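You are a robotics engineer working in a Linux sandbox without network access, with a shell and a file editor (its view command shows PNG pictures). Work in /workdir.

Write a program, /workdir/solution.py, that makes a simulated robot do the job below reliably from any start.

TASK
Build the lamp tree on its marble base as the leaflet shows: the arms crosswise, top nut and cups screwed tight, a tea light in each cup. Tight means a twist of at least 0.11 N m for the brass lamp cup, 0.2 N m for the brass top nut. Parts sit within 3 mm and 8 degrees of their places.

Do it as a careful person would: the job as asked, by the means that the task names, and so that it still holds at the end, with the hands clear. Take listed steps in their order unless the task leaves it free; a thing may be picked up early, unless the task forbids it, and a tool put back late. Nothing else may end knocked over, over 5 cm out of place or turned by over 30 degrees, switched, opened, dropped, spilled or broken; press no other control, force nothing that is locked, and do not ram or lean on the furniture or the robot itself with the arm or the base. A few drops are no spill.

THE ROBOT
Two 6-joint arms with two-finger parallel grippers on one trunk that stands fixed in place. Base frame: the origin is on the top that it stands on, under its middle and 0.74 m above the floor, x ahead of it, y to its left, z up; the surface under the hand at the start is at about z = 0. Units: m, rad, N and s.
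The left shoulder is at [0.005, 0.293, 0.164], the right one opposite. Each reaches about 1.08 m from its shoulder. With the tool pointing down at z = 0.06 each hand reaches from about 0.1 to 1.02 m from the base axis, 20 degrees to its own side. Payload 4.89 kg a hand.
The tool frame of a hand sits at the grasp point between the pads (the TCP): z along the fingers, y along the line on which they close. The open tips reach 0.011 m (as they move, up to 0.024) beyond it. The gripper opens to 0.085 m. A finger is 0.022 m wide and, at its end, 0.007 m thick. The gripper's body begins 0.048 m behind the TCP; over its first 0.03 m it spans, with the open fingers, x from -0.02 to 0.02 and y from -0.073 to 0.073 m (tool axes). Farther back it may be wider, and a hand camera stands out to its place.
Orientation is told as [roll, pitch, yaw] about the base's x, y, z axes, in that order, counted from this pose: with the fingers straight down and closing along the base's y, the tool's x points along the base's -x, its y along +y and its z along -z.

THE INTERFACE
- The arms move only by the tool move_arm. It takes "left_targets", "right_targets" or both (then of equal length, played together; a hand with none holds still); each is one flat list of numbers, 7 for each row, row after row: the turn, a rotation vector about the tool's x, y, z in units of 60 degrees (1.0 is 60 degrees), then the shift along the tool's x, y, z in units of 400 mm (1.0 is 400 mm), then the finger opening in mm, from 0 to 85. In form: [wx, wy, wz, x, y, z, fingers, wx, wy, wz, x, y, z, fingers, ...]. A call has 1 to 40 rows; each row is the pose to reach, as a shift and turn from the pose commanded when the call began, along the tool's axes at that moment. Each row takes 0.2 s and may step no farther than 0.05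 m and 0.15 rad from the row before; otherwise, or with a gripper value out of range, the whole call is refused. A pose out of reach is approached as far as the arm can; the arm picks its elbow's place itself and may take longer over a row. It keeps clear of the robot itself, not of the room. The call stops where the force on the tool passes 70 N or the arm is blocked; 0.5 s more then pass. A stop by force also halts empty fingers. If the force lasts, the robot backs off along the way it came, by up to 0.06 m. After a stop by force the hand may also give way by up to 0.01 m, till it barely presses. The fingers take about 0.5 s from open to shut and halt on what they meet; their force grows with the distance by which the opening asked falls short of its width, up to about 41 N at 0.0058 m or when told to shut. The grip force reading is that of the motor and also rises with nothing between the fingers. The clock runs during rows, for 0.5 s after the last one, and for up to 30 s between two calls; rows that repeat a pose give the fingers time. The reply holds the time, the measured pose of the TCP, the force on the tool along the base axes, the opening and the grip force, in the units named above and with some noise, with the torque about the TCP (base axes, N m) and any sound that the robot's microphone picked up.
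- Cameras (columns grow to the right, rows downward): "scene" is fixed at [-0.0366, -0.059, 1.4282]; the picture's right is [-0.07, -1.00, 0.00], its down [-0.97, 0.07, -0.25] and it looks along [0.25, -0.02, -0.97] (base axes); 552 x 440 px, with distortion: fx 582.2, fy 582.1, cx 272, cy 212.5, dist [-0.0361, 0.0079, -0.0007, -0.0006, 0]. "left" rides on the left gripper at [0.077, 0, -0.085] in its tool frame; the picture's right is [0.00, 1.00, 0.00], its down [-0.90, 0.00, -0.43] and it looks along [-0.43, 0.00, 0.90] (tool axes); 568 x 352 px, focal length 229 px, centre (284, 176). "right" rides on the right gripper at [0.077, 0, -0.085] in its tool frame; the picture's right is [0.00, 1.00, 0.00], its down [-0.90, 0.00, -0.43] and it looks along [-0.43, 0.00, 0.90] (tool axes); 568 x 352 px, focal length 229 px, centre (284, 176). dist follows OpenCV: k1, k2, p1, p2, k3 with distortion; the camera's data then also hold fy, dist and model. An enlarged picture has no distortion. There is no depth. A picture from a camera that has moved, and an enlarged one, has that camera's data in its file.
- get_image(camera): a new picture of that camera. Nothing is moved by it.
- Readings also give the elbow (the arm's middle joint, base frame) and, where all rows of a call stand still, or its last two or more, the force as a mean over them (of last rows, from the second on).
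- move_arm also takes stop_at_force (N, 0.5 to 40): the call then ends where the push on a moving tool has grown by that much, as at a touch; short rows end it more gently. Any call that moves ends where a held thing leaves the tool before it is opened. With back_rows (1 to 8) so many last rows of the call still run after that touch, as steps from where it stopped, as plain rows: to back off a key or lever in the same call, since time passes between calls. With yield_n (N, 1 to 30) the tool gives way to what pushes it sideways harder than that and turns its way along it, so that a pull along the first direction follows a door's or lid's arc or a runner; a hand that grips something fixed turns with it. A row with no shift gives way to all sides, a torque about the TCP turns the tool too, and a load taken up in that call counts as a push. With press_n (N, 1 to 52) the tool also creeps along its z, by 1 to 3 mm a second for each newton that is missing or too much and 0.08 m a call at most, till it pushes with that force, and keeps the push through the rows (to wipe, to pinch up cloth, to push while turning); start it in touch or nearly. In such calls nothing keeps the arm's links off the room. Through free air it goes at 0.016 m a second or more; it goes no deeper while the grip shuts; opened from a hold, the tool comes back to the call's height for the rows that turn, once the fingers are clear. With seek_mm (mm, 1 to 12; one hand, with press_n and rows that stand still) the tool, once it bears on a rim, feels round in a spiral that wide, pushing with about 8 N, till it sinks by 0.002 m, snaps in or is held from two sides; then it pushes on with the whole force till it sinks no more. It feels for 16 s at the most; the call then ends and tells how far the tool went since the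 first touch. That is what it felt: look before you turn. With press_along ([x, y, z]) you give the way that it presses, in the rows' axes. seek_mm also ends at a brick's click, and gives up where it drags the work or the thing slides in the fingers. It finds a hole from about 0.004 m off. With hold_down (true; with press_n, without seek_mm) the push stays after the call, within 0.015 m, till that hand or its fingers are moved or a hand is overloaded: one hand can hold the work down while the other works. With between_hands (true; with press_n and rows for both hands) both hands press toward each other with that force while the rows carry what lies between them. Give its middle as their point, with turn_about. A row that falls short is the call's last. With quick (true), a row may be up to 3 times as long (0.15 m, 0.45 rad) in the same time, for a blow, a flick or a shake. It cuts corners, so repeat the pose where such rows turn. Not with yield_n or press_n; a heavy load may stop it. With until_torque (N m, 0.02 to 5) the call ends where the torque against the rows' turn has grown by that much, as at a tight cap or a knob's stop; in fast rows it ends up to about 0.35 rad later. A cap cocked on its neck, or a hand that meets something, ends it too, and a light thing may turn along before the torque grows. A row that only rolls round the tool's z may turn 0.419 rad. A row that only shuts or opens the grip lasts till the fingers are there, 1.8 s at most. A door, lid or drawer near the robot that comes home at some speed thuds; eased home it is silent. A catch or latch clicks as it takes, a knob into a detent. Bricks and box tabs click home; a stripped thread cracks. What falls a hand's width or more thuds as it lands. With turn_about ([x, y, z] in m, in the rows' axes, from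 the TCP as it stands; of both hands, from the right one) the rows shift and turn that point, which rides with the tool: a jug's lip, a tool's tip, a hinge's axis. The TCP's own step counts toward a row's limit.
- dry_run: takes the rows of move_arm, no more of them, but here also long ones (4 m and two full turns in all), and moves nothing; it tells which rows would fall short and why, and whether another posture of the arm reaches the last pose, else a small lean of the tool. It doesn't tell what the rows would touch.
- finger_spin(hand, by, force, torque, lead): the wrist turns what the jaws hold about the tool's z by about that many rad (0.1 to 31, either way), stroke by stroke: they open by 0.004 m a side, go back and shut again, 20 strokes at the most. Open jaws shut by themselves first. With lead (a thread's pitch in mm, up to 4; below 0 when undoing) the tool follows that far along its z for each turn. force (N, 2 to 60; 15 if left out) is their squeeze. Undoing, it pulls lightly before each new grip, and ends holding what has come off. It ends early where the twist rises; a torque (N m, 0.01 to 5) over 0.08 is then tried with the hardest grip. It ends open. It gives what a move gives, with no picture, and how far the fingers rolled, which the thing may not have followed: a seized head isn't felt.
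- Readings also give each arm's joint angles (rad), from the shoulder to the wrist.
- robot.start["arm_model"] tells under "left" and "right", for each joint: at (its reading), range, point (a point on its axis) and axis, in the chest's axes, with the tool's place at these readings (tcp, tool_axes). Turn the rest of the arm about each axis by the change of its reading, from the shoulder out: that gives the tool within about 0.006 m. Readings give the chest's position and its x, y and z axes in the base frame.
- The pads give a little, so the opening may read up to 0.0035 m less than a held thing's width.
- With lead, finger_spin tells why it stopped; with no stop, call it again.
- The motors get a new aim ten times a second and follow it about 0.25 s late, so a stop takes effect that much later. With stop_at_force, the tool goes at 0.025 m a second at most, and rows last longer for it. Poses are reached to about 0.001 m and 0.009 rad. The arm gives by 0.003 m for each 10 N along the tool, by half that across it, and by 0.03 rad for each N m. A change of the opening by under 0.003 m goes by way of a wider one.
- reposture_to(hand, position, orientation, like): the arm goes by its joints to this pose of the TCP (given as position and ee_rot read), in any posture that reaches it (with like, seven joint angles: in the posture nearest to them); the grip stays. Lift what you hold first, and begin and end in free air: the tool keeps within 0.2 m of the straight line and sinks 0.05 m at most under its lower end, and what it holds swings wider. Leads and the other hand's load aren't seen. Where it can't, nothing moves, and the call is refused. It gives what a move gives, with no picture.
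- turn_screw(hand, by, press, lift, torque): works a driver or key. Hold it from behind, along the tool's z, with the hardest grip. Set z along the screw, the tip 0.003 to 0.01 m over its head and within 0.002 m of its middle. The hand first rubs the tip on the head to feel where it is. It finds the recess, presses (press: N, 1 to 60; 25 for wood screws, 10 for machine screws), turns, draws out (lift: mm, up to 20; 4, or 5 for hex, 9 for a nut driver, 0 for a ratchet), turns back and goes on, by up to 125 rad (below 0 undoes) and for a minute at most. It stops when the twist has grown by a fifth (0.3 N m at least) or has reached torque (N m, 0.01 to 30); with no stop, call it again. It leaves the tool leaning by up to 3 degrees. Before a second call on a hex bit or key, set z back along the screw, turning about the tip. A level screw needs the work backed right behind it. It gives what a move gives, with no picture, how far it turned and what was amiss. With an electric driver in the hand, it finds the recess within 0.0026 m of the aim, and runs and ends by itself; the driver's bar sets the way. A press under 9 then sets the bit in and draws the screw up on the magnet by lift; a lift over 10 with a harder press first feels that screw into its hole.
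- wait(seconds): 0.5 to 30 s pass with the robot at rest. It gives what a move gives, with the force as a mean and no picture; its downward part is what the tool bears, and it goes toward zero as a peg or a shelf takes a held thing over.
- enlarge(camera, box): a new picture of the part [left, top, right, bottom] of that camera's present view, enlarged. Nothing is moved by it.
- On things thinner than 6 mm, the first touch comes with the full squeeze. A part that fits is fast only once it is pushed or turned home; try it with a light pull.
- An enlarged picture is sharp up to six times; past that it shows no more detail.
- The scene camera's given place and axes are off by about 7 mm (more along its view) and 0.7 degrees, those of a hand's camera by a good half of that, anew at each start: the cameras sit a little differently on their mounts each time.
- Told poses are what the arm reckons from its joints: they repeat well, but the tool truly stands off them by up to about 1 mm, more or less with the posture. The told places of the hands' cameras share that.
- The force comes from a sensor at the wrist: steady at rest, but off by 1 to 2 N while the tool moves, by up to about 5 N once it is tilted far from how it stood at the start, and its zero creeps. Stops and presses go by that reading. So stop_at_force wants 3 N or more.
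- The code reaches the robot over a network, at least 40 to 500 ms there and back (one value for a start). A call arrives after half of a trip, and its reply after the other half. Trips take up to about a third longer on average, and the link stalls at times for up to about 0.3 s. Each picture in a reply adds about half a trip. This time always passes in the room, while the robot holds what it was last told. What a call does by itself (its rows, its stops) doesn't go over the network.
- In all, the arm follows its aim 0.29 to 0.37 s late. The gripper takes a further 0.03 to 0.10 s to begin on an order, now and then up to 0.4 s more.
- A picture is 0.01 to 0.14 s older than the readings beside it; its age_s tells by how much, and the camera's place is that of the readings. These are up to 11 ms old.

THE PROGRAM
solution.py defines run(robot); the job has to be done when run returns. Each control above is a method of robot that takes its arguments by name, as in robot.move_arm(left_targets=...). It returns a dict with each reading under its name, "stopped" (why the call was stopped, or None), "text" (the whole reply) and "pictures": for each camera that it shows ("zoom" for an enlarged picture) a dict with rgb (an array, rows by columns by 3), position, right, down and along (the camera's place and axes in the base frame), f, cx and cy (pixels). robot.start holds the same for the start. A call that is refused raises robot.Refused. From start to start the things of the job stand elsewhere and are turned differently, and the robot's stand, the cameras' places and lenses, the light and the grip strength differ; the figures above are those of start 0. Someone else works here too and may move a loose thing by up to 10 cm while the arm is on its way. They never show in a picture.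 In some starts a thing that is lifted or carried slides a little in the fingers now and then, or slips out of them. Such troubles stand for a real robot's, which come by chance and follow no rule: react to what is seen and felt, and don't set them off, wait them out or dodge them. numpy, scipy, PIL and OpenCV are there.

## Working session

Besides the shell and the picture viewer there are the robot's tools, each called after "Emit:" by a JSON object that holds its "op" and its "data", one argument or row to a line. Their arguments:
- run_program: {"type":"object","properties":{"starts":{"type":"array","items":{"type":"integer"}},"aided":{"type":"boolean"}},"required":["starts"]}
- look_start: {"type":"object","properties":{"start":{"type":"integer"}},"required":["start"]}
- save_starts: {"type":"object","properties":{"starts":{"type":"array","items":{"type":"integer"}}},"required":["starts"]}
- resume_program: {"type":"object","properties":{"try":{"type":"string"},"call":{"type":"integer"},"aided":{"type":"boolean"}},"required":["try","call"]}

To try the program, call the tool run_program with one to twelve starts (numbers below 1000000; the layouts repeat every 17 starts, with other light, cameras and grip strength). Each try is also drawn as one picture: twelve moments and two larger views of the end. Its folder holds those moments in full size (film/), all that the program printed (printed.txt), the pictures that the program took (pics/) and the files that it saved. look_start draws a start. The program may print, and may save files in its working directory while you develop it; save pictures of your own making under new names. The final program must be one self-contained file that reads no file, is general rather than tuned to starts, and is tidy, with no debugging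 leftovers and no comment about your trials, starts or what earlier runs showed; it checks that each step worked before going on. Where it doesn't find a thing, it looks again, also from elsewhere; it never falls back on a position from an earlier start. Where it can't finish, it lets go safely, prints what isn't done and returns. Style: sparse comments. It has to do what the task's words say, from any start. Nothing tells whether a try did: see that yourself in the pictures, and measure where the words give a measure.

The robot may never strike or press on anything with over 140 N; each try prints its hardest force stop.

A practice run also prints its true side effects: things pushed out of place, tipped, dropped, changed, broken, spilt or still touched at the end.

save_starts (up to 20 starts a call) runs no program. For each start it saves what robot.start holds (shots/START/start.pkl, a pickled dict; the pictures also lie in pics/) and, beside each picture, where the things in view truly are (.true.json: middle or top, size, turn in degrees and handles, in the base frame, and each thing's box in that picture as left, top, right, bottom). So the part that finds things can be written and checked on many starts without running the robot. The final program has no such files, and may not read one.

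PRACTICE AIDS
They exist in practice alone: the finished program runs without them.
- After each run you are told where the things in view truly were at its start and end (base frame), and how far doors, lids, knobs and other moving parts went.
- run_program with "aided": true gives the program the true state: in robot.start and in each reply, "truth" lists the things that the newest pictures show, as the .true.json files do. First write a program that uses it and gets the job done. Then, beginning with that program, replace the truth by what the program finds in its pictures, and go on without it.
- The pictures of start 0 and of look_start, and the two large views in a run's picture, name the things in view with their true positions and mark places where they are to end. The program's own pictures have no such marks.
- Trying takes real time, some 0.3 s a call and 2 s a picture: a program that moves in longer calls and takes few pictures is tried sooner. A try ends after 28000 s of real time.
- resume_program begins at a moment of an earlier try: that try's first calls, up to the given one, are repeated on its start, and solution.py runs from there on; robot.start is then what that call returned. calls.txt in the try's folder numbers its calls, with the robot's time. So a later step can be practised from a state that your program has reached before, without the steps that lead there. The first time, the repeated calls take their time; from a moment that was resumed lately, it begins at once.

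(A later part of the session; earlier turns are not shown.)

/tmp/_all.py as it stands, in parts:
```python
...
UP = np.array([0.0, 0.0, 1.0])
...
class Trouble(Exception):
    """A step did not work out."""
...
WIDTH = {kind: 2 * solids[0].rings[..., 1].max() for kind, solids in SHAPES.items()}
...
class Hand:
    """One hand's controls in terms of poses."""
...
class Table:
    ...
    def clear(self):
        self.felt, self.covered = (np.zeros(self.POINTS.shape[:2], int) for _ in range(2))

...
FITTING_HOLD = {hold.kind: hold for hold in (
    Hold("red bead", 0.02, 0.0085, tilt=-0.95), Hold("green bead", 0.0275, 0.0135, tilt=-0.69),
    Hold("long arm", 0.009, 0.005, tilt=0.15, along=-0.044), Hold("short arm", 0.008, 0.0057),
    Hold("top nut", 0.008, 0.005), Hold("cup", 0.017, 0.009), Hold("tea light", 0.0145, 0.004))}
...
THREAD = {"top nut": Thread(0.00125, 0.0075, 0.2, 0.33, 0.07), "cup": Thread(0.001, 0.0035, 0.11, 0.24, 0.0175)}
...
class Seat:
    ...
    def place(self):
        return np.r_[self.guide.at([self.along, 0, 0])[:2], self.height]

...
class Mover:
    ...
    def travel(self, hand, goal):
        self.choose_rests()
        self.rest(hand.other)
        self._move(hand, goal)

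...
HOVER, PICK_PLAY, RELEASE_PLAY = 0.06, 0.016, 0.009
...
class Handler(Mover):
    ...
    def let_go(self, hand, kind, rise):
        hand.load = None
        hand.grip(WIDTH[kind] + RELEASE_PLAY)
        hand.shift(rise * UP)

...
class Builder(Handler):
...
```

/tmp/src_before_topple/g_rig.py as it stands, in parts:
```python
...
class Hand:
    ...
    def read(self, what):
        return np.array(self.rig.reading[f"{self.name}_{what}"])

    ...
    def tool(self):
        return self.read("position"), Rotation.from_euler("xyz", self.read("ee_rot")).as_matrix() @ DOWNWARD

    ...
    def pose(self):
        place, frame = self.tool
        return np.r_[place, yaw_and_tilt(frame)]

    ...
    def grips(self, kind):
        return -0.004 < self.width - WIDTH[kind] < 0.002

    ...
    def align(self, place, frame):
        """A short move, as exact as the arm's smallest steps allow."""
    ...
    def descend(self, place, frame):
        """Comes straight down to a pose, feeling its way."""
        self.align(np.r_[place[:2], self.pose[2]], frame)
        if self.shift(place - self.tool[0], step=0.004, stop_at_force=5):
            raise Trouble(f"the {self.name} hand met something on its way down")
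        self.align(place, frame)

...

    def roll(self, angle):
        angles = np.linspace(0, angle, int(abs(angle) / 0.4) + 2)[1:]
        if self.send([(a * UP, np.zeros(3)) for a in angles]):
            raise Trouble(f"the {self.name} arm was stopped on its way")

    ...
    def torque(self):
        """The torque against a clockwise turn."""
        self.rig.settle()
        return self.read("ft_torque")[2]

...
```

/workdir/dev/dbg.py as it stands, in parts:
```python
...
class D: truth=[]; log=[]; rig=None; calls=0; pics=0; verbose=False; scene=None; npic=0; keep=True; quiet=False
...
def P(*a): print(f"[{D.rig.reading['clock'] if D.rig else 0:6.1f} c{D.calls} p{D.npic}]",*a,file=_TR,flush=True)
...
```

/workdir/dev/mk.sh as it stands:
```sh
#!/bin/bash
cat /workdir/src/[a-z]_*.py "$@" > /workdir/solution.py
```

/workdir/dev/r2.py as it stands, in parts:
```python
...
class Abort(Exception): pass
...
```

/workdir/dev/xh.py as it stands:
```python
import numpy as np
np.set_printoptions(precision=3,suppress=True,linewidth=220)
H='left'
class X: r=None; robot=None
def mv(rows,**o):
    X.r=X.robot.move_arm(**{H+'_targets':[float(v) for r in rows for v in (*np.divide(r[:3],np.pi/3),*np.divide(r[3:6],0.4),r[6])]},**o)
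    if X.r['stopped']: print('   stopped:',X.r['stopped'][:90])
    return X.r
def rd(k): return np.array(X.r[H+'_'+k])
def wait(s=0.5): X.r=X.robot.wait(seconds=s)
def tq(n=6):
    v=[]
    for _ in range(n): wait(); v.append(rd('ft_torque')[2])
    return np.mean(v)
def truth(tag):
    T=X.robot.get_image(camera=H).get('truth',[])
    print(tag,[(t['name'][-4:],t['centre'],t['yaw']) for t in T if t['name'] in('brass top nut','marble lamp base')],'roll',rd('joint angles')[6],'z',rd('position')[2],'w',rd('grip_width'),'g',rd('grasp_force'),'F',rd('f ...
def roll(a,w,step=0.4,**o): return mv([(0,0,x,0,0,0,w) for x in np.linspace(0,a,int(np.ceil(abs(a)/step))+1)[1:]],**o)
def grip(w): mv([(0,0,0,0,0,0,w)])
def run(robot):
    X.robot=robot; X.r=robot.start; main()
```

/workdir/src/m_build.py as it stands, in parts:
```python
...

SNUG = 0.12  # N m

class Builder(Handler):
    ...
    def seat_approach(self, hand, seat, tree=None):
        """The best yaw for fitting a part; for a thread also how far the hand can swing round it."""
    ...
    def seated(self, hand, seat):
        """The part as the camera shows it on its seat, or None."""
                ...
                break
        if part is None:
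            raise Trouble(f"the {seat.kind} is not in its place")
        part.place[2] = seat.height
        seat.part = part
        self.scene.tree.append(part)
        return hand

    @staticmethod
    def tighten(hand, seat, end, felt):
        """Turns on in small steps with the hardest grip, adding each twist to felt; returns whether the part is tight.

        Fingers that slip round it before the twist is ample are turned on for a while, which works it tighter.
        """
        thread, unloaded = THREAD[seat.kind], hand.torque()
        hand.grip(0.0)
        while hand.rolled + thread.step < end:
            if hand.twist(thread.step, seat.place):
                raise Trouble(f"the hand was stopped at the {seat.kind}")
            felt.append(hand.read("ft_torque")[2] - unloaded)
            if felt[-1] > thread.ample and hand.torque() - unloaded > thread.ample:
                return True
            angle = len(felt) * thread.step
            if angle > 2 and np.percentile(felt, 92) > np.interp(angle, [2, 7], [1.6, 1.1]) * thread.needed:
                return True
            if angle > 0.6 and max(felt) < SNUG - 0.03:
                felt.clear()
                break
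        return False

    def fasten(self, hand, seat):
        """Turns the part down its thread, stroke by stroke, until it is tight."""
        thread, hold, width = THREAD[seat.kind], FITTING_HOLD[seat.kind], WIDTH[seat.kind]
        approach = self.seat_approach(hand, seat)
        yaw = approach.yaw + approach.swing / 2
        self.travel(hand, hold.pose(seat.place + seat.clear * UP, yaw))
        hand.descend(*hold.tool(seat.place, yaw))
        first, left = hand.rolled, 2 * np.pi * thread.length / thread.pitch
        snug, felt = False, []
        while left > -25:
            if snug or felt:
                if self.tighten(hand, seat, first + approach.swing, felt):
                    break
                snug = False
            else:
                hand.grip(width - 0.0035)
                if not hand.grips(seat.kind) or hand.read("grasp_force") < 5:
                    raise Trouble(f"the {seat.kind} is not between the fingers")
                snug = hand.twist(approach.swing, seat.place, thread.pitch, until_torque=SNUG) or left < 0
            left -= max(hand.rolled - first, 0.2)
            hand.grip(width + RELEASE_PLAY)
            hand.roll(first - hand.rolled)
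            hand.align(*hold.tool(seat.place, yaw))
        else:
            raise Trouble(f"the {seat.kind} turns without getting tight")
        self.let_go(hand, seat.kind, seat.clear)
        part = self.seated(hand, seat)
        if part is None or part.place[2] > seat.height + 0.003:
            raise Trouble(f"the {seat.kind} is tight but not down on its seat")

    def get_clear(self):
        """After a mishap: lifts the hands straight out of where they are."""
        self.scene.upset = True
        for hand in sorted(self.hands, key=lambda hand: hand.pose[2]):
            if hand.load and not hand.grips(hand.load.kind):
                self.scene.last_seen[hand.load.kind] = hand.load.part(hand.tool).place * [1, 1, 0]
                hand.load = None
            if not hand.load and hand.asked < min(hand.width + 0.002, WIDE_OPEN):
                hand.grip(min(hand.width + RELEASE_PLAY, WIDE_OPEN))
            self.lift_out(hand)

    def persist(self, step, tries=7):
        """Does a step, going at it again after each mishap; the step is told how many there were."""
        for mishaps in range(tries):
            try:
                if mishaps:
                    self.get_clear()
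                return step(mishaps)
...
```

Emit:
{"op": "resume_program", "data": {
  "try": "023_start32",
  "call": 362,
  "aided": true
}}

```text
start 32: the program ran to its end; ended at 794 s after 93 calls; force stops 0; side effects: none; picture: runs/032_start32/film.png
truly, at the start (base frame, m): marble lamp base middle [0.264, 0.091, 0.084], turned -70.0 degrees; red bead middle [0.117, 0.196, 0.02], turned -72.0 degrees; long lamp arm middle [0.442, 0.318, 0.012], turned 92.0 degrees; tea light middle [0.563, -0.347, 0.009], turned 78.0 degrees; tea light middle [0.487, -0.188, 0.009], turned 75.0 degrees; green bead middle [0.323, 0.38, 0.028], turned 106.0 degrees; short lamp arm middle [0.322, 0.305, 0.012], turned 167.0 degrees; tea light middle [0.26, -0.1, 0.009], turned 156.0 degrees; tea light middle [0.354, -0.147, 0.009], turned 155.0 degrees; brass lamp cup middle [0.327, -0.295, 0.012], turned 50.0 degrees; brass lamp cup middle [0.2, -0.321, 0.012], turned 129.0 degrees; brass lamp cup middle [0.348, -0.042, 0.012], turned -71.0 degrees; brass lamp cup middle [0.377, -0.218, 0.012], turned -107.0 degrees; brass top nut middle [0.387, 0.218, 0.023], turned 178.0 degrees; lamp tree leaflet middle [0.635, 0.0, 0.133], turned -90.0 degrees
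truly, at the end (base frame, m): marble lamp base middle [0.264, 0.091, 0.084], turned -70.0 degrees; red bead middle [0.264, 0.09, 0.052], turned -71.0 degrees; long lamp arm middle [0.264, 0.091, 0.083], turned 111.0 degrees; tea light middle [0.563, -0.347, 0.009], turned 78.0 degrees; tea light middle [0.487, -0.188, 0.009], turned 75.0 degrees; green bead middle [0.264, 0.091, 0.114], turned 107.0 degrees; short lamp arm middle [0.264, 0.091, 0.153], turned -158.0 degrees; tea light middle [0.26, -0.1, 0.009], turned 156.0 degrees; tea light middle [0.354, -0.147, 0.009], turned 155.0 degrees; brass lamp cup middle [0.327, -0.295, 0.012], turned 50.0 degrees; brass lamp cup middle [0.2, -0.321, 0.012], turned 129.0 degrees; brass lamp cup middle [0.348, -0.042, 0.012], turned -71.0 degrees; brass lamp cup middle [0.377, -0.218, 0.012], turned -107.0 degrees; brass top nut middle [0.264, 0.091, 0.18], turned 158.0 degrees; lamp tree leaflet middle [0.635, 0.0, 0.133], turned -90.0 degrees; red pot middle [0.323, 0.455, 0.009], turned -90.0 degrees
0.1837 w 0.0267 g 44.8 F [-0.1  0.1  1.3] t 745.7
T 0.267 [('base', [0.264, 0.091, 0.084], -70.0), (' nut', [0.264, 0.091, 0.18], 123.0)] roll -2.051 z 0.1837 w 0.0267 g 45.0 F [ 0.1 -0.3  1.1] t 747.7
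[0.417 0.277 0.177 0.197 0.217 0.107 0.037 0.027 0.217]
relaxed [('base', [0.264, 0.091, 0.084], -70.0), (' nut', [0.264, 0.091, 0.18], 122.0)] roll -2.128 z 0.1836 w 0.0265 g 44.9 F [-0.1  1.   2.1] t 761.5
open [('base', [0.264, 0.091, 0.084], -70.0), (' nut', [0.264, 0.091, 0.18], 122.0)] roll -0.326 z 0.1844 w 0.036 g 0.0 F [0.2 0.2 0.5] t 765.8
shut [('base', [0.264, 0.091, 0.084], -70.0), (' nut', [0.264, 0.091, 0.18], 122.0)] roll -0.328 z 0.1845 w 0.0267 g 44.5 F [-0.6 -0.2  1.7] t 767.9
T -0.223 [('base', [0.264, 0.091, 0.084], -70.0), (' nut', [0.264, 0.091, 0.18], 123.0)] roll -0.264 z 0.1845 w 0.0267 g 44.5 F [0.2 0.2 0.9] t 769.9
T -0.163 [('base', [0.264, 0.091, 0.084], -70.0), (' nut', [0.264, 0.091, 0.18], 123.0)] roll -0.195 z 0.1844 w 0.0267 g 44.7 F [0.1 0.1 0.2] t 771.9
T -0.313 [('base', [0.264, 0.091, 0.084], -70.0), (' nut', [0.264, 0.091, 0.18], 124.0)] roll -0.131 z 0.1844 w 0.0265 g 44.6 F [0.9 0.4 0.5] t 773.8
T -0.403 [('base', [0.264, 0.091, 0.084], -70.0), (' nut', [0.264, 0.091, 0.18], 125.0)] roll -0.065 z 0.1843 w 0.0265 g 44.8 F [0.7 1.2 1. ] t 775.8
T -0.223 [('base', [0.264, 0.091, 0.084], -70.0), (' nut', [0.264, 0.091, 0.18], 129.0)] roll 0.009 z 0.1843 w 0.0267 g 44.7 F [-0.1  1.3  0.9] t 777.7
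T -0.093 [('base', [0.264, 0.091, 0.084], -70.0), (' nut', [0.264, 0.091, 0.18], 133.0)] roll 0.08 z 0.1842 w 0.0267 g 44.8 F [0.2 2.1 1.8] t 779.7
T -0.193 [('base', [0.264, 0.091, 0.084], -70.0), (' nut', [0.264, 0.091, 0.18], 137.0)] roll 0.157 z 0.1842 w 0.0267 g 44.5 F [0.1 0.  0.7] t 781.7
T -0.173 [('base', [0.264, 0.091, 0.084], -70.0), (' nut', [0.264, 0.091, 0.18], 141.0)] roll 0.225 z 0.1842 w 0.0265 g 44.4 F [ 0.6 -0.6  0.2] t 783.6
T -0.123 [('base', [0.264, 0.091, 0.084], -70.0), (' nut', [0.264, 0.091, 0.18], 145.0)] roll 0.297 z 0.1842 w 0.0265 g 45.3 F [0.4 0.1 0.1] t 785.7
T 0.017 [('base', [0.264, 0.091, 0.084], -70.0), (' nut', [0.264, 0.091, 0.18], 150.0)] roll 0.37 z 0.1842 w 0.0265 g 45.1 F [-0.5  1.8  1.5] t 787.6
T -0.073 [('base', [0.264, 0.091, 0.084], -70.0), (' nut', [0.264, 0.091, 0.18], 154.0)] roll 0.436 z 0.1842 w 0.0265 g 44.7 F [0.  0.  0.8] t 789.8
T 0.037 [('base', [0.264, 0.091, 0.084], -70.0), (' nut', [0.264, 0.091, 0.18], 158.0)] roll 0.506 z 0.1842 w 0.0265 g 45.4 F [0.  1.3 1.4] t 791.9
```

```bash
cd /workdir; sed -e "s/\[('base', \[[^]]*\],//" -e "s/(' nut', \[[^]]*\],//" runs/032_start32/printed.txt | cut -c1-120 | head -26
```

```text
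start  -70.0),  146.0)] roll -0.522 z 0.1842 w 0.0265 g 13.7 F [0.2 0.3 0.6] t 692.2
t0 -0.006666666666666667
T 0.037  -70.0),  142.0)] roll -0.585 z 0.1842 w 0.0265 g 45.2 F [-0.1 -0.1  0.2] t 706.1
T 0.157  -70.0),  138.0)] roll -0.654 z 0.1842 w 0.0265 g 44.5 F [-0.2  0.2  1.6] t 708.0
T 0.227  -70.0),  135.0)] roll -0.719 z 0.1842 w 0.0265 g 45.2 F [ 0.3 -0.5  0.7] t 710.0
T 0.267  -70.0),  132.0)] roll -0.789 z 0.1842 w 0.0265 g 44.9 F [ 0.5 -0.3  0.8] t 712.0
T 0.297  -70.0),  130.0)] roll -0.857 z 0.1841 w 0.0267 g 44.8 F [ 0.8 -0.6  0.6] t 714.0
T 0.417  -70.0),  127.0)] roll -0.927 z 0.1841 w 0.0267 g 44.8 F [0.7 0.2 0.7] t 715.9
T 0.397  -70.0),  126.0)] roll -0.997 z 0.1841 w 0.0267 g 44.6 F [0.1 0.4 1. ] t 717.9
T 0.317  -70.0),  126.0)] roll -1.07 z 0.184 w 0.0267 g 44.9 F [0.3 0.  1.1] t 719.9
T 0.247  -70.0),  125.0)] roll -1.145 z 0.184 w 0.0267 g 44.9 F [0.4 0.1 1.2] t 722.0
T 0.217  -70.0),  125.0)] roll -1.215 z 0.184 w 0.0267 g 44.8 F [0.6 0.  0.3] t 723.9
T 0.377  -70.0),  125.0)] roll -1.281 z 0.184 w 0.0265 g 44.4 F [ 0.4 -0.2  0.6] t 725.9
T 0.457  -70.0),  124.0)] roll -1.347 z 0.1839 w 0.0267 g 44.5 F [0.4 0.3 0.8] t 727.9
T 0.417  -70.0),  124.0)] roll -1.417 z 0.1839 w 0.0267 g 44.6 F [ 0.3 -0.3  1. ] t 729.9
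T 0.337  -70.0),  124.0)] roll -1.487 z 0.1839 w 0.0267 g 44.9 F [0.3 0.3 0.4] t 732.0
T 0.217  -70.0),  124.0)] roll -1.566 z 0.1838 w 0.0267 g 44.7 F [2.9 0.7 0.7] t 733.9
T 0.117  -70.0),  124.0)] roll -1.635 z 0.1838 w 0.0267 g 44.4 F [0.1 0.2 1.3] t 735.9
T 0.277  -70.0),  124.0)] roll -1.7 z 0.1838 w 0.0265 g 45.1 F [ 0.2 -0.1  0.8] t 737.8
T 0.467  -70.0),  123.0)] roll -1.768 z 0.1838 w 0.0267 g 44.9 F [0.3 0.2 0.8] t 739.7
T 0.387  -70.0),  123.0)] roll -1.838 z 0.1838 w 0.0267 g 45.2 F [ 0.1 -0.8  0.7] t 741.7
T 0.327  -70.0),  123.0)] roll -1.908 z 0.1838 w 0.0267 g 45.7 F [0.3 0.1 0.7] t 743.7
T 0.247  -70.0),  123.0)] roll -1.979 z 0.1837 w 0.0267 g 44.8 F [-0.1  0.1  1.3] t 745.7
T 0.267  -70.0),  123.0)] roll -2.051 z 0.1837 w 0.0267 g 45.0 F [ 0.1 -0.3  1.1] t 747.7
[0.417 0.277 0.177 0.197 0.217 0.107 0.037 0.027 0.217]
relaxed  -70.0),  122.0)] roll -2.128 z 0.1836 w 0.0265 g 44.9 F [-0.1  1.   2.1] t 761.5
```

```bash
cd /workdir && cat > dev/x5.py <<'EOF'
def stroke(tag,a,step,**o):
    r0=rd('joint angles')[6]
    grip(0); roll(a,0,step,**o); grip(36); roll(rd('joint angles')[6]-r0,36); truth(tag)
def main():
    truth('start'); t0=tq(1); grip(0); v=[]
    for i in range(29):
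        roll(0.07,0); v.append(rd('ft_torque')[2]-t0)
        if i<12: truth('T %.3f'%v[-1])
    print(np.round(v,2).tolist(),np.percentile(v,92)); grip(36); roll(-2.03,36); truth('stepped')
    for i in range(4): stroke('0.28',4.0,0.28)
    for i in range(2): stroke('0.41',4.0,0.41)
EOF
cat dev/xh.py dev/x5.py > solution.py
```

```text
(no output)
```

Emit:
{"op": "resume_program", "data": {
  "try": "028_start43",
  "call": 386,
  "aided": true
}}

```text
start 43: the program ran to its end; ended at 705 s after 77 calls; force stops 0; side effects: none; picture: runs/033_start43/film.png
truly, at the start (base frame, m): marble lamp base middle [0.22, -0.019, 0.084], turned 172.0 degrees; red bead middle [0.204, 0.16, 0.02], turned -179.0 degrees; long lamp arm middle [0.476, 0.252, 0.012], turned -94.0 degrees; tea light middle [0.377, -0.306, 0.009], turned 173.0 degrees; tea light middle [0.483, -0.194, 0.009], turned -167.0 degrees; green bead middle [0.184, 0.373, 0.028], turned -123.0 degrees; short lamp arm middle [0.353, 0.15, 0.012], turned 179.0 degrees; tea light middle [0.161, -0.242, 0.009], turned 8.0 degrees; tea light middle [0.27, -0.139, 0.009], turned 65.0 degrees; brass lamp cup middle [0.343, -0.07, 0.012], turned -67.0 degrees; brass lamp cup middle [0.431, -0.103, 0.012], turned 85.0 degrees; brass lamp cup middle [0.471, -0.001, 0.012], turned 92.0 degrees; brass lamp cup middle [0.357, -0.214, 0.012], turned 106.0 degrees; brass top nut middle [0.119, 0.09, 0.023], turned -156.0 degrees; lamp tree leaflet middle [0.635, 0.0, 0.133], turned -90.0 degrees
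truly, at the end (base frame, m): marble lamp base middle [0.22, -0.019, 0.084], turned 165.0 degrees; red bead middle [0.22, -0.02, 0.052], turned 170.0 degrees; long lamp arm middle [0.22, -0.019, 0.083], turned -17.0 degrees; tea light middle [0.377, -0.306, 0.009], turned 173.0 degrees; tea light middle [0.483, -0.194, 0.009], turned -167.0 degrees; green bead middle [0.22, -0.019, 0.114], turned -134.0 degrees; short lamp arm middle [0.22, -0.019, 0.153], turned -110.0 degrees; tea light middle [0.161, -0.242, 0.009], turned 8.0 degrees; tea light middle [0.27, -0.139, 0.009], turned 65.0 degrees; brass lamp cup middle [0.343, -0.07, 0.012], turned -67.0 degrees; brass lamp cup middle [0.431, -0.103, 0.012], turned 85.0 degrees; brass lamp cup middle [0.471, -0.001, 0.012], turned 92.0 degrees; brass lamp cup middle [0.357, -0.214, 0.012], turned 106.0 degrees; brass top nut middle [0.22, -0.019, 0.18], turned 50.0 degrees; lamp tree leaflet middle [0.635, 0.0, 0.133], turned -90.0 degrees
t', [0.22, -0.019, 0.18], 72.0)] roll 1.58 z 0.1839 w 0.0264 g 20.3 F [-0.6 -0.7  1. ] t 616.7
T 0.150 [('base', [0.22, -0.019, 0.084], 172.0), (' nut', [0.22, -0.019, 0.18], 69.0)] roll 1.506 z 0.1839 w 0.0268 g 20.1 F [0.4 0.1 0.6] t 618.0
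T 0.180 [('base', [0.22, -0.019, 0.084], 172.0), (' nut', [0.22, -0.019, 0.18], 67.0)] roll 1.436 z 0.1839 w 0.0268 g 19.6 F [ 0.1 -0.1  1.2] t 619.2
T 0.150 [('base', [0.22, -0.019, 0.084], 172.0), (' nut', [0.22, -0.019, 0.18], 67.0)] roll 1.367 z 0.1839 w 0.0268 g 19.9 F [-1.  -0.9  1.4] t 620.5
T 0.120 [('base', [0.22, -0.019, 0.084], 172.0), (' nut', [0.22, -0.019, 0.18], 66.0)] roll 1.297 z 0.1838 w 0.0268 g 19.6 F [-0.2 -0.3  0.8] t 621.8
T 0.100 [('base', [0.22, -0.019, 0.084], 172.0), (' nut', [0.22, -0.019, 0.18], 66.0)] roll 1.222 z 0.1838 w 0.0268 g 19.4 F [-0.3 -0.6  0.5] t 623.1
T 0.030 [('base', [0.22, -0.019, 0.084], 172.0), (' nut', [0.22, -0.019, 0.18], 66.0)] roll 1.154 z 0.1838 w 0.0268 g 20.2 F [2.3 0.1 1.3] t 624.4
T 0.180 [('base', [0.22, -0.019, 0.084], 172.0), (' nut', [0.22, -0.019, 0.18], 66.0)] roll 1.084 z 0.1838 w 0.0264 g 19.8 F [-0.6 -0.4  0.7] t 625.6
T 0.190 [('base', [0.22, -0.019, 0.084], 172.0), (' nut', [0.22, -0.019, 0.18], 65.0)] roll 1.018 z 0.1838 w 0.0268 g 20.2 F [-0.1 -0.2  1.7] t 626.9
[0.08, 0.04, 0.11, 0.14, 0.15, 0.18, 0.15, 0.12, 0.1, 0.03, 0.18, 0.19, 0.18, 0.13, 0.11, 0.04, 0.13, 0.22, 0.17, 0.14, 0.09, 0.11, 0.21, 0.19, 0.14, 0.13, 0.05, 0.06, 0.21] 0.20520000000000005
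stepped [('base', [0.22, -0.019, 0.084], 172.0), (' nut', [0.22, -0.019, 0.18], 63.0)] roll 1.852 z 0.184 w 0.036 g 0.1 F [-0.3 -0.3  0.4] t 649.1
0.28 [('base', [0.22, -0.019, 0.084], 172.0), (' nut', [0.22, -0.019, 0.18], 60.0)] roll 1.854 z 0.1841 w 0.036 g 0.0 F [-0.3 -0.6  1.4] t 658.6
0.28 [('base', [0.22, -0.019, 0.084], 171.0), (' nut', [0.22, -0.019, 0.18], 59.0)] roll 1.855 z 0.1839 w 0.036 g 0.1 F [-0.1 -0.3  1.5] t 668.0
0.28 [('base', [0.22, -0.019, 0.084], 170.0), (' nut', [0.22, -0.019, 0.18], 56.0)] roll 1.857 z 0.1836 w 0.036 g 0.1 F [-0.8  0.2  1.1] t 677.5
0.28 [('base', [0.22, -0.018, 0.084], 169.0), (' nut', [0.22, -0.018, 0.18], 55.0)] roll 1.862 z 0.184 w 0.036 g 0.1 F [-0.1  0.2  0.4] t 687.2
0.41 [('base', [0.22, -0.018, 0.084], 167.0), (' nut', [0.22, -0.018, 0.18], 53.0)] roll 1.876 z 0.1842 w 0.0364 g 0.0 F [-0.6  0.   0.3] t 696.0
0.41 [('base', [0.22, -0.019, 0.084], 165.0), (' nut', [0.22, -0.019, 0.18], 50.0)] roll 1.873 z 0.184 w 0.0364 g 0.1 F [-0.2 -0.5  0. ] t 704.4
```

```bash
cd /workdir; sed -e "s/\[('base', \[[^]]*\],//" -e "s/(' nut', \[[^]]*\],//" runs/033_start43/printed.txt | cut -c1-220 | head -26
```

```text
start  172.0),  77.0)] roll 1.845 z 0.1839 w 0.0364 g 0.2 F [-1.1  0.   1.9] t 609.2
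T 0.080  172.0),  76.0)] roll 1.782 z 0.1839 w 0.0268 g 20.8 F [-0.7 -0.7  0.6] t 612.9
T 0.040  172.0),  76.0)] roll 1.709 z 0.1839 w 0.0264 g 19.7 F [-0.7 -0.9  1. ] t 614.2
T 0.110  172.0),  75.0)] roll 1.641 z 0.1839 w 0.0264 g 19.2 F [-1.4 -0.5  0.9] t 615.5
T 0.140  172.0),  72.0)] roll 1.58 z 0.1839 w 0.0264 g 20.3 F [-0.6 -0.7  1. ] t 616.7
T 0.150  172.0),  69.0)] roll 1.506 z 0.1839 w 0.0268 g 20.1 F [0.4 0.1 0.6] t 618.0
T 0.180  172.0),  67.0)] roll 1.436 z 0.1839 w 0.0268 g 19.6 F [ 0.1 -0.1  1.2] t 619.2
T 0.150  172.0),  67.0)] roll 1.367 z 0.1839 w 0.0268 g 19.9 F [-1.  -0.9  1.4] t 620.5
T 0.120  172.0),  66.0)] roll 1.297 z 0.1838 w 0.0268 g 19.6 F [-0.2 -0.3  0.8] t 621.8
T 0.100  172.0),  66.0)] roll 1.222 z 0.1838 w 0.0268 g 19.4 F [-0.3 -0.6  0.5] t 623.1
T 0.030  172.0),  66.0)] roll 1.154 z 0.1838 w 0.0268 g 20.2 F [2.3 0.1 1.3] t 624.4
T 0.180  172.0),  66.0)] roll 1.084 z 0.1838 w 0.0264 g 19.8 F [-0.6 -0.4  0.7] t 625.6
T 0.190  172.0),  65.0)] roll 1.018 z 0.1838 w 0.0268 g 20.2 F [-0.1 -0.2  1.7] t 626.9
[0.08, 0.04, 0.11, 0.14, 0.15, 0.18, 0.15, 0.12, 0.1, 0.03, 0.18, 0.19, 0.18, 0.13, 0.11, 0.04, 0.13, 0.22, 0.17, 0.14, 0.09, 0.11, 0.21, 0.19, 0.14, 0.13, 0.05, 0.06, 0.21] 0.20520000000000005
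stepped  172.0),  63.0)] roll 1.852 z 0.184 w 0.036 g 0.1 F [-0.3 -0.3  0.4] t 649.1
0.28  172.0),  60.0)] roll 1.854 z 0.1841 w 0.036 g 0.0 F [-0.3 -0.6  1.4] t 658.6
0.28  171.0),  59.0)] roll 1.855 z 0.1839 w 0.036 g 0.1 F [-0.1 -0.3  1.5] t 668.0
0.28  170.0),  56.0)] roll 1.857 z 0.1836 w 0.036 g 0.1 F [-0.8  0.2  1.1] t 677.5
0.28  169.0),  55.0)] roll 1.862 z 0.184 w 0.036 g 0.1 F [-0.1  0.2  0.4] t 687.2
0.41  167.0),  53.0)] roll 1.876 z 0.1842 w 0.0364 g 0.0 F [-0.6  0.   0.3] t 696.0
0.41  165.0),  50.0)] roll 1.873 z 0.184 w 0.0364 g 0.1 F [-0.2 -0.5  0. ] t 704.4
```

```bash
cd /workdir && cat dev/ed.py && python - <<'EOF'
import re
p='src/m_build.py'; s=open(p).read()
a=s.index('    @staticmethod\n    def tighten'); b=s.index('    def get_clear')
new='''    @staticmethod
    def tighten(hand, seat, end, felt):
        """Turns on in small steps with the hardest grip, adding each twist to felt.

        Returns the twist reached once that is ample or the fingers keep slipping round the part, else None.
        """
        thread, unloaded = THREAD[seat.kind], hand.torque()
        short, long = round(0.6 / thread.step), round(2 / thread.step)
        hand.grip(0.0)
        while hand.rolled + thread.step < end:
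            if hand.twist(thread.step, seat.place):
                raise Trouble(f"the hand was stopped at the {seat.kind}")
            felt.append(hand.read("ft_torque")[2] - unloaded)
            if felt[-1] > thread.ample and hand.torque() - unloaded > thread.ample:
                return thread.ample
            if len(felt) > short + long and np.median(felt[-long:]) > LOOSE:
                return np.percentile(felt[-long:], 92)
            if len(felt) > short and max(felt[-short:]) < LOOSE:
                felt.clear()
                break
        return None

    def fasten(self, hand, seat):
        """Turns the part down its thread, stroke by stroke, until it is tight."""
        thread, hold, width = THREAD[seat.kind], FITTING_HOLD[seat.kind], WIDTH[seat.kind]
        approach = self.seat_approach(hand, seat)
        yaw = approach.yaw + approach.swing / 2
        self.travel(hand, hold.pose(seat.place + seat.clear * UP, yaw))
        hand.descend(*hold.tool(seat.place, yaw))
        first, left = hand.rolled, 2 * np.pi * thread.length / thread.pitch

        def wind_back():
            hand.grip(width + RELEASE_PLAY)
            hand.roll(first - hand.rolled)
            hand.align(*hold.tool(seat.place, yaw))

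        snug, felt, twist = False, [], None
        while left > -25:
            if snug or felt:
                snug, twist = False, self.tighten(hand, seat, first + approach.swing, felt)
                if twist:
                    break
            else:
                hand.grip(width - 0.0035)
                if not hand.grips(seat.kind) or hand.read("grasp_force") < 5:
                    raise Trouble(f"the {seat.kind} is not between the fingers")
                snug = hand.twist(approach.swing, seat.place, thread.pitch, until_torque=SNUG) or left < 0
            left -= max(hand.rolled - first, 0.2)
            wind_back()
        if not twist or twist < 0.8 * thread.needed:
            raise Trouble(f"the {seat.kind} does not get tight")
        # Slipping briskly over a part's facets gives it about a third more twist than slipping slowly.
        for _ in range(int(np.ceil(np.interp(twist / thread.needed, [0.9, 1.4], [18, 0]) / approach.swing))):
            wind_back()
            hand.grip(0.0)
            hand.roll(approach.swing, step=0.28)
        self.let_go(hand, seat.kind, seat.clear)
        part = self.seated(hand, seat)
        if part is None or part.place[2] > seat.height + 0.003:
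            raise Trouble(f"the {seat.kind} is tight but not down on its seat")

'''
s=s[:a]+new+s[b:]
s=s.replace("SNUG = 0.12  # N m","LOOSE, SNUG = 0.09, 0.12  # N m")
open(p,'w').write(s)
p='src/g_rig.py'; s=open(p).read()
s=s.replace('''    def roll(self, angle):
        angles = np.linspace(0, angle, int(abs(angle) / 0.4) + 2)[1:]''','''    def roll(self, angle, step=0.4):
        angles = np.linspace(0, angle, int(abs(angle) / step) + 2)[1:]''')
open(p,'w').write(s)
EOF
grep -n "swing" src/m_build.py | head -30; grep -n "until_torque\|ft_torque\|def move_arm" -n dev/mock.py
```

```text
def sub(f,a,b,n=1):
    f='/workdir/'+f; s=open(f).read(); assert a in s,(f,a); open(f,'w').write(s.replace(a,b,n))
20:        """The best yaw for fitting a part; for a thread also how far the hand can swing round it."""
23:            swing = 2 * steps * (ALL_YAWS[1] - ALL_YAWS[0])
24:            approach = self.best_yaw(hand, seat.yaws, ndimage.minimum_filter1d(rooms, 2 * steps + 1, mode="wrap"), swing)
46:                merit = room + at_seat.room + 0.001 * at_seat.swing - 0.003 * np.linalg.norm(hand.pose[:3] - part.place)
70:        for lean, swing in product((tilt, -0.3), (0, 0.5, -0.5, 1, -1, 1.7, -1.7, 2.5, -2.5)):
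71:            poses = np.array([[*base.place[:2] + offset, CRUISE + 0.01, yaw + swing, lean] for offset in offsets])
83:        for swing, side in product((0, 0.4, -0.4, 0.9, -0.9), (MIRROR, 1)):
84:            places = seat.entry + (side * np.array(offsets)) @ about_z(yaw + swing).T
85:            poses = np.array([FITTING_HOLD[seat.kind].pose(place, yaw + swing) for place in places])
146:            hand.twist(approach.swing / 2, seat.place, THREAD[seat.kind].pitch, until_torque=SNUG)
163:        hand = max(fitters, key=lambda hand: fitters[hand].swing - np.linalg.norm(hand.pose[:3] - seat.place))
229:        yaw = approach.yaw + approach.swing / 2
242:                snug, twist = False, self.tighten(hand, seat, first + approach.swing, felt)
249:                snug = hand.twist(approach.swing, seat.place, thread.pitch, until_torque=SNUG) or left < 0
255:        for _ in range(int(np.ceil(np.interp(twist / thread.needed, [0.9, 1.4], [18, 0]) / approach.swing))):
258:            hand.roll(approach.swing, step=0.28)
309:            swings = [max(approach.swing * (approach.room > TIGHT) for approach in pair) for pair in approaches[4:]]
310:            merits.append((min(rooms), min(swings), sum(swings)))
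24:    def move_arm(s,**k):
```

```bash
cd /workdir && dev/mk.sh && python -m pyflakes solution.py 2>/dev/null; cat dev/mockall.sh; (timeout 560 dev/mockall.sh 2>&1 | tail -20 | cut -c1-160)
```

```text
#!/bin/bash
# usage: mockall.sh [seed]
s=${1:+:$1}; cd /workdir; export OMP_NUM_THREADS=1 OPENBLAS_NUM_THREADS=1
(python dev/mock.py 0$s 1$s 2$s 3$s 4$s 5$s 6$s 7$s 8$s > /tmp/m1.txt 2>&1 &  python dev/mock.py 9$s 10$s 11$s 12$s 13$s 14$s 15$s 16$s > /tmp/m2.txt 2>&1; wait); cat /tmp/m1.txt /tmp/m2.txt
0 None [0.24 0.04] ok cpu23 calls401 t698 0.0005 cup cup tea l 4.7 3.9 1.6 2.1 2.1 [0]
1 None [ 0.3  -0.02] ok cpu34 calls423 t738 0.0005 cup cup cup tea l tea l 4.7 4.7 2.6 2.1 2.1 [0]
2 None [0.32 0.1 ] ok cpu49 calls436 t759 0.0005 top n cup cup tea l tea l tea l 4.7 4.7 2.6 2.1 2.1 [0]
3 None [ 0.37 -0.01] ok cpu30 calls390 t672 0.0005 cup tea l tea l 4.7 4.7 3.1 2.1 2.1 [0]
4 None [ 0.18 -0.04] ok cpu35 calls413 t720 0.0005 cup tea l tea l tea l 4.7 0.5 4.7 2.1 2.1 [0]
5 None [0.28 0.03] ok cpu22 calls372 t658 0.0005 cup tea l 4.7 3.9 2.6 2.1 2.1 [0]
6 None [0.35 0.05] ok cpu28 calls383 t674 0.0005 cup tea l 4.7 4.7 3.9 2.1 2.1 [0]
7 None [ 0.26 -0.06] ok cpu39 calls425 t755 0.0005 cup cup cup tea l tea l 4.7 4.7 2.6 2.1 2.1 [0]
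8 None [ 0.28 -0.02] ok cpu28 calls386 t665 0.0005 top n tea l tea l 4.7 4.7 2.1 2.1 2.1 [0]
9 None [ 0.22 -0.02] ok cpu28 calls369 t655 0.0005 cup tea l 4.7 2.6 3.9 2.1 2.1 [0]
10 None [0.24 0.01] ok cpu29 calls407 t723 0.0005 short cup tea l tea l 4.7 2.6 4.7 2.1 2.1 [0]
11 None [0.25 0.01] ok cpu31 calls412 t723 0.0005 top n cup cup tea l 4.7 3.1 3.9 2.1 2.1 [0]
12 None [ 0.29 -0.29] ok cpu49 calls496 t875 0.0005 cup cup tea l tea l cup cup tea l 4.7 2.6 4.7 2.1 2.1 [0]
13 None [0.27 0.03] ok cpu21 calls370 t656 0.0005 tea l tea l 4.7 4.7 3.9 2.1 2.1 [0]
14 None [ 0.32 -0.06] ok cpu23 calls388 t680 0.0005 cup cup tea l 4.7 3.9 3.1 2.1 2.1 [0]
15 None [0.26 0.09] ok cpu32 calls414 t726 0.0005 cup cup cup tea l 4.7 3.9 4.7 2.1 2.1 [0]
16 None [ 0.41 -0.03] ok cpu36 calls402 t696 0.0005 cup tea l tea l tea l 4.7 4.7 2.1 2.1 2.1 [0]
```

```bash
cd /workdir && cat > dev/e13.py <<'EOF'
def nut(tag,s):
    if D.scene.tree[-1].kind=='top nut':
        T={t['name']:t for t in D.rig.robot.get_image(camera=s.name).get('truth',[])}
        if 'brass top nut' in T and 'marble lamp base' in T:
            n,b=T['brass top nut'],T['marble lamp base']; P('      T',tag,'z',n['centre'][2],'rel',(n['yaw']-b['yaw'])%360,'base',b['centre'],b['yaw'])
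_tw2=Hand.twist
def tw2(s,angle,axis,lead=0.0,step=0.14,**o):
    r=_tw2(s,angle,axis,lead,step,**o)
    if lead and r: nut('snug',s)
    elif not lead and D.scene.tree[-1].kind=='top nut' and D.k<9: D.k+=1; nut('step %.2f'%s.read('ft_torque')[2],s)
    return r
Hand.twist=tw2; D.k=0
_ro=Hand.roll
def ro(s,angle,step=0.4):
    _ro(s,angle,step)
    if step!=0.4: nut('brisk',s)
Hand.roll=ro
_tg2=Builder.tighten
def tg2(hand,*a):
    r=_tg2(hand,*a); nut('tightened',hand); return r
Builder.tighten=staticmethod(tg2)
_in=Builder.install
def ins(s,seat):
    if s.done.count('cup')==1: raise Abort()
    return _in(s,seat)
Builder.install=ins
EOF
dev/mk.sh dev/dbg.py dev/r2.py dev/e13.py
```

```text
(no output)
```

Emit:
{"op": "run_program", "data": {
  "starts": [34,43,25,30],
  "aided": true
}}

```text
start 34: the program ran to its end; ended at 1094 s after 723 calls; force stops 0; side effects: none; picture: runs/034_start34/film.png
truly, at the start (base frame, m): marble lamp base middle [0.24, 0.041, 0.084], turned 9.0 degrees; red bead middle [0.455, -0.113, 0.02], turned -78.0 degrees; long lamp arm middle [0.466, 0.266, 0.012], turned -96.0 degrees; tea light middle [0.325, -0.443, 0.009], turned -79.0 degrees; tea light middle [0.291, -0.11, 0.009], turned -174.0 degrees; green bead middle [0.407, 0.076, 0.028], turned 136.0 degrees; short lamp arm middle [0.33, 0.224, 0.012], turned 8.0 degrees; tea light middle [0.531, -0.337, 0.009], turned 42.0 degrees; tea light middle [0.413, -0.194, 0.009], turned 24.0 degrees; brass lamp cup middle [0.408, -0.399, 0.012], turned 79.0 degrees; brass lamp cup middle [0.273, -0.2, 0.012], turned 55.0 degrees; brass lamp cup middle [0.297, -0.286, 0.012], turned 93.0 degrees; brass lamp cup middle [0.404, -0.026, 0.012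], turned 145.0 degrees; brass top nut middle [0.493, 0.067, 0.023], turned -28.0 degrees; lamp tree leaflet middle [0.635, 0.0, 0.133], turned -90.0 degrees
truly, at the end (base frame, m): marble lamp base middle [0.24, 0.04, 0.084], turned 8.0 degrees; red bead middle [0.24, 0.04, 0.052], turned -81.0 degrees; long lamp arm middle [0.24, 0.04, 0.083], turned 95.0 degrees; tea light middle [0.291, -0.11, 0.009], turned -174.0 degrees; green bead middle [0.239, 0.04, 0.114], turned 132.0 degrees; short lamp arm middle [0.24, 0.04, 0.153], turned 4.0 degrees; tea light middle [0.531, -0.337, 0.009], turned 42.0 degrees; tea light middle [0.413, -0.194, 0.009], turned 24.0 degrees; brass lamp cup middle [0.408, -0.399, 0.012], turned 79.0 degrees; brass lamp cup middle [0.273, -0.2, 0.012], turned 55.0 degrees; brass lamp cup middle [0.297, -0.286, 0.012], turned 93.0 degrees; brass lamp cup middle [0.248, -0.059, 0.099], turned -6.0 degrees; brass top nut middle [0.24, 0.04, 0.18], turned -167.0 degrees; lamp tree leaflet middle [0.635, 0.0, 0.133], turned -90.0 degrees
the long arm jammed on its way down; trying again
the long arm jammed on its way down; trying again
the short arm jammed on its way down; trying again
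the short arm jammed on its way down; trying again
, line 2057, in build
    cups = [self.install(on_stud(arm, side)) for arm, side in product(arms, (-1, 1))]
            ~~~~~~~~~~~~^^^^^^^^^^^^^^^^^^^^
  File "solution.py", line 2236, in ins
    if s.done.count('cup')==1: raise Abort()
                               ^^^^^^^^^^^^^
<run_path>.Abort

clock 1093.9

start 43: the program ran to its end; ended at 897 s after 582 calls; force stops 0; side effects: none; picture: runs/034_start43/film.png
truly, at the start (base frame, m): marble lamp base middle [0.22, -0.019, 0.084], turned 172.0 degrees; red bead middle [0.204, 0.16, 0.02], turned -179.0 degrees; long lamp arm middle [0.476, 0.252, 0.012], turned -94.0 degrees; tea light middle [0.377, -0.306, 0.009], turned 173.0 degrees; tea light middle [0.483, -0.194, 0.009], turned -167.0 degrees; green bead middle [0.184, 0.373, 0.028], turned -123.0 degrees; short lamp arm middle [0.353, 0.15, 0.012], turned 179.0 degrees; tea light middle [0.161, -0.242, 0.009], turned 8.0 degrees; tea light middle [0.27, -0.139, 0.009], turned 65.0 degrees; brass lamp cup middle [0.343, -0.07, 0.012], turned -67.0 degrees; brass lamp cup middle [0.431, -0.103, 0.012], turned 85.0 degrees; brass lamp cup middle [0.471, -0.001, 0.012], turned 92.0 degrees; brass lamp cup middle [0.357, -0.214, 0.012], turned 106.0 degrees; brass top nut middle [0.119, 0.09, 0.023], turned -156.0 degrees; lamp tree leaflet middle [0.635, 0.0, 0.133], turned -90.0 degrees
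truly, at the end (base frame, m): marble lamp base middle [0.221, -0.018, 0.084], turned 167.0 degrees; red bead middle [0.221, -0.019, 0.052], turned 171.0 degrees; long lamp arm middle [0.22, -0.019, 0.083], turned -16.0 degrees; tea light middle [0.377, -0.306, 0.009], turned 173.0 degrees; tea light middle [0.483, -0.194, 0.009], turned -167.0 degrees; green bead middle [0.221, -0.018, 0.114], turned -132.0 degrees; short lamp arm middle [0.221, -0.018, 0.153], turned -107.0 degrees; tea light middle [0.161, -0.242, 0.009], turned 8.0 degrees; tea light middle [0.27, -0.139, 0.009], turned 65.0 degrees; brass lamp cup middle [0.343, -0.07, 0.012], turned -67.0 degrees; brass lamp cup middle [0.317, -0.046, 0.099], turned 160.0 degrees; brass lamp cup middle [0.471, -0.001, 0.012], turned 92.0 degrees; brass lamp cup middle [0.357, -0.214, 0.012], turned 106.0 degrees; brass top nut middle [0.221, -0.018, 0.18], turned 55.0 degrees; lamp tree leaflet middle [0.635, 0.0, 0.133], turned -90.0 degrees
truly, parts that move: painted swivel lid turns from 0 (shut) to 135 (open) degrees: 130 at the start, 130 to 130 on the way, 130 at the end
, line 2057, in build
    cups = [self.install(on_stud(arm, side)) for arm, side in product(arms, (-1, 1))]
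            ~~~~~~~~~~~~^^^^^^^^^^^^^^^^^^^^
  File "solution.py", line 2236, in ins
    if s.done.count('cup')==1: raise Abort()
                               ^^^^^^^^^^^^^
<run_path>.Abort

clock 896.5

start 25: the program ran to its end; ended at 1029 s after 578 calls; force stops 0; side effects: none; picture: runs/034_start25/film.png
truly, at the start (base frame, m): marble lamp base middle [0.281, -0.019, 0.084], turned -54.0 degrees; red bead middle [0.14, 0.134, 0.02], turned -137.0 degrees; long lamp arm middle [0.409, 0.158, 0.012], turned -86.0 degrees; tea light middle [0.233, -0.363, 0.009], turned 130.0 degrees; tea light middle [0.132, -0.202, 0.009], turned 156.0 degrees; green bead middle [0.063, 0.222, 0.028], turned -23.0 degrees; short lamp arm middle [0.32, 0.223, 0.012], turned -77.0 degrees; tea light middle [0.525, -0.348, 0.009], turned 115.0 degrees; tea light middle [0.42, -0.048, 0.009], turned 41.0 degrees; brass lamp cup middle [0.121, 0.031, 0.012], turned 126.0 degrees; brass lamp cup middle [0.397, -0.197, 0.012], turned 120.0 degrees; brass lamp cup middle [0.353, -0.383, 0.012], turned 7.0 degrees; brass lamp cup middle [0.36, -0.275, 0.012], turned 173.0 degrees; brass top nut middle [0.212, 0.361, 0.023], turned 115.0 degrees; lamp tree leaflet middle [0.583, -0.084, 0.133], turned -91.0 degrees
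truly, at the end (base frame, m): marble lamp base middle [0.281, -0.019, 0.084], turned -54.0 degrees; red bead middle [0.28, -0.019, 0.052], turned -138.0 degrees; long lamp arm middle [0.281, -0.019, 0.083], turned 34.0 degrees; tea light middle [0.233, -0.363, 0.009], turned 130.0 degrees; tea light middle [0.132, -0.202, 0.009], turned 156.0 degrees; green bead middle [0.281, -0.019, 0.114], turned -27.0 degrees; short lamp arm middle [0.281, -0.019, 0.153], turned -58.0 degrees; tea light middle [0.525, -0.348, 0.009], turned 115.0 degrees; tea light middle [0.42, -0.048, 0.009], turned 41.0 degrees; brass lamp cup middle [0.121, 0.031, 0.012], turned 126.0 degrees; brass lamp cup middle [0.397, -0.197, 0.012], turned 120.0 degrees; brass lamp cup middle [0.197, -0.075, 0.099], turned -172.0 degrees; brass top nut middle [0.281, -0.019, 0.18], turned -142.0 degrees; lamp tree leaflet middle [0.583, -0.084, 0.133], turned -91.0 degrees
the right hand met something on its way down; trying again
, line 2057, in build
    cups = [self.install(on_stud(arm, side)) for arm, side in product(arms, (-1, 1))]
            ~~~~~~~~~~~~^^^^^^^^^^^^^^^^^^^^
  File "solution.py", line 2236, in ins
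    if s.done.count('cup')==1: raise Abort()
                               ^^^^^^^^^^^^^
<run_path>.Abort

clock 1028.5

start 30: the program ran to its end; ended at 770 s after 527 calls; force stops 0; side effects: none; picture: runs/034_start30/film.png
truly, at the start (base frame, m): marble lamp base middle [0.269, 0.032, 0.084], turned -116.0 degrees; red bead middle [0.316, 0.165, 0.02], turned 3.0 degrees; long lamp arm middle [0.472, 0.158, 0.012], turned -100.0 degrees; tea light middle [0.422, -0.122, 0.009], turned 45.0 degrees; tea light middle [0.282, -0.363, 0.009], turned 129.0 degrees; green bead middle [0.318, 0.242, 0.028], turned -18.0 degrees; short lamp arm middle [0.391, 0.329, 0.012], turned 166.0 degrees; tea light middle [0.143, -0.302, 0.009], turned -127.0 degrees; tea light middle [0.495, -0.113, 0.009], turned -175.0 degrees; brass lamp cup middle [0.192, -0.155, 0.012], turned -129.0 degrees; brass lamp cup middle [0.467, -0.008, 0.012], turned -176.0 degrees; brass lamp cup middle [0.446, -0.199, 0.012], turned -3.0 degrees; brass lamp cup middle [0.573, -0.296, 0.012], turned -127.0 degrees; brass top nut middle [0.554, 0.248, 0.023], turned 91.0 degrees; lamp tree leaflet middle [0.635, 0.0, 0.133], turned -90.0 degrees; painted pine box middle [0.423, 0.5, 0.013], turned -88.0 degrees
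truly, at the end (base frame, m): marble lamp base middle [0.269, 0.031, 0.084], turned -117.0 degrees; red bead middle [0.269, 0.031, 0.052], turned 1.0 degrees; long lamp arm middle [0.269, 0.031, 0.083], turned -121.0 degrees; tea light middle [0.422, -0.122, 0.009], turned 45.0 degrees; tea light middle [0.282, -0.363, 0.009], turned 129.0 degrees; green bead middle [0.269, 0.031, 0.114], turned -24.0 degrees; short lamp arm middle [0.269, 0.031, 0.153], turned 149.0 degrees; tea light middle [0.143, -0.302, 0.009], turned -127.0 degrees; tea light middle [0.495, -0.113, 0.009], turned -175.0 degrees; brass lamp cup middle [0.192, -0.155, 0.012], turned -129.0 degrees; brass lamp cup middle [0.217, -0.054, 0.099], turned 17.0 degrees; brass lamp cup middle [0.446, -0.199, 0.012], turned -3.0 degrees; brass lamp cup middle [0.573, -0.296, 0.012], turned -127.0 degrees; brass top nut middle [0.269, 0.031, 0.18], turned 163.0 degrees; lamp tree leaflet middle [0.635, 0.0, 0.133], turned -90.0 degrees
, line 2057, in build
    cups = [self.install(on_stud(arm, side)) for arm, side in product(arms, (-1, 1))]
            ~~~~~~~~~~~~^^^^^^^^^^^^^^^^^^^^
  File "solution.py", line 2236, in ins
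    if s.done.count('cup')==1: raise Abort()
                               ^^^^^^^^^^^^^
<run_path>.Abort

clock 770.0
```

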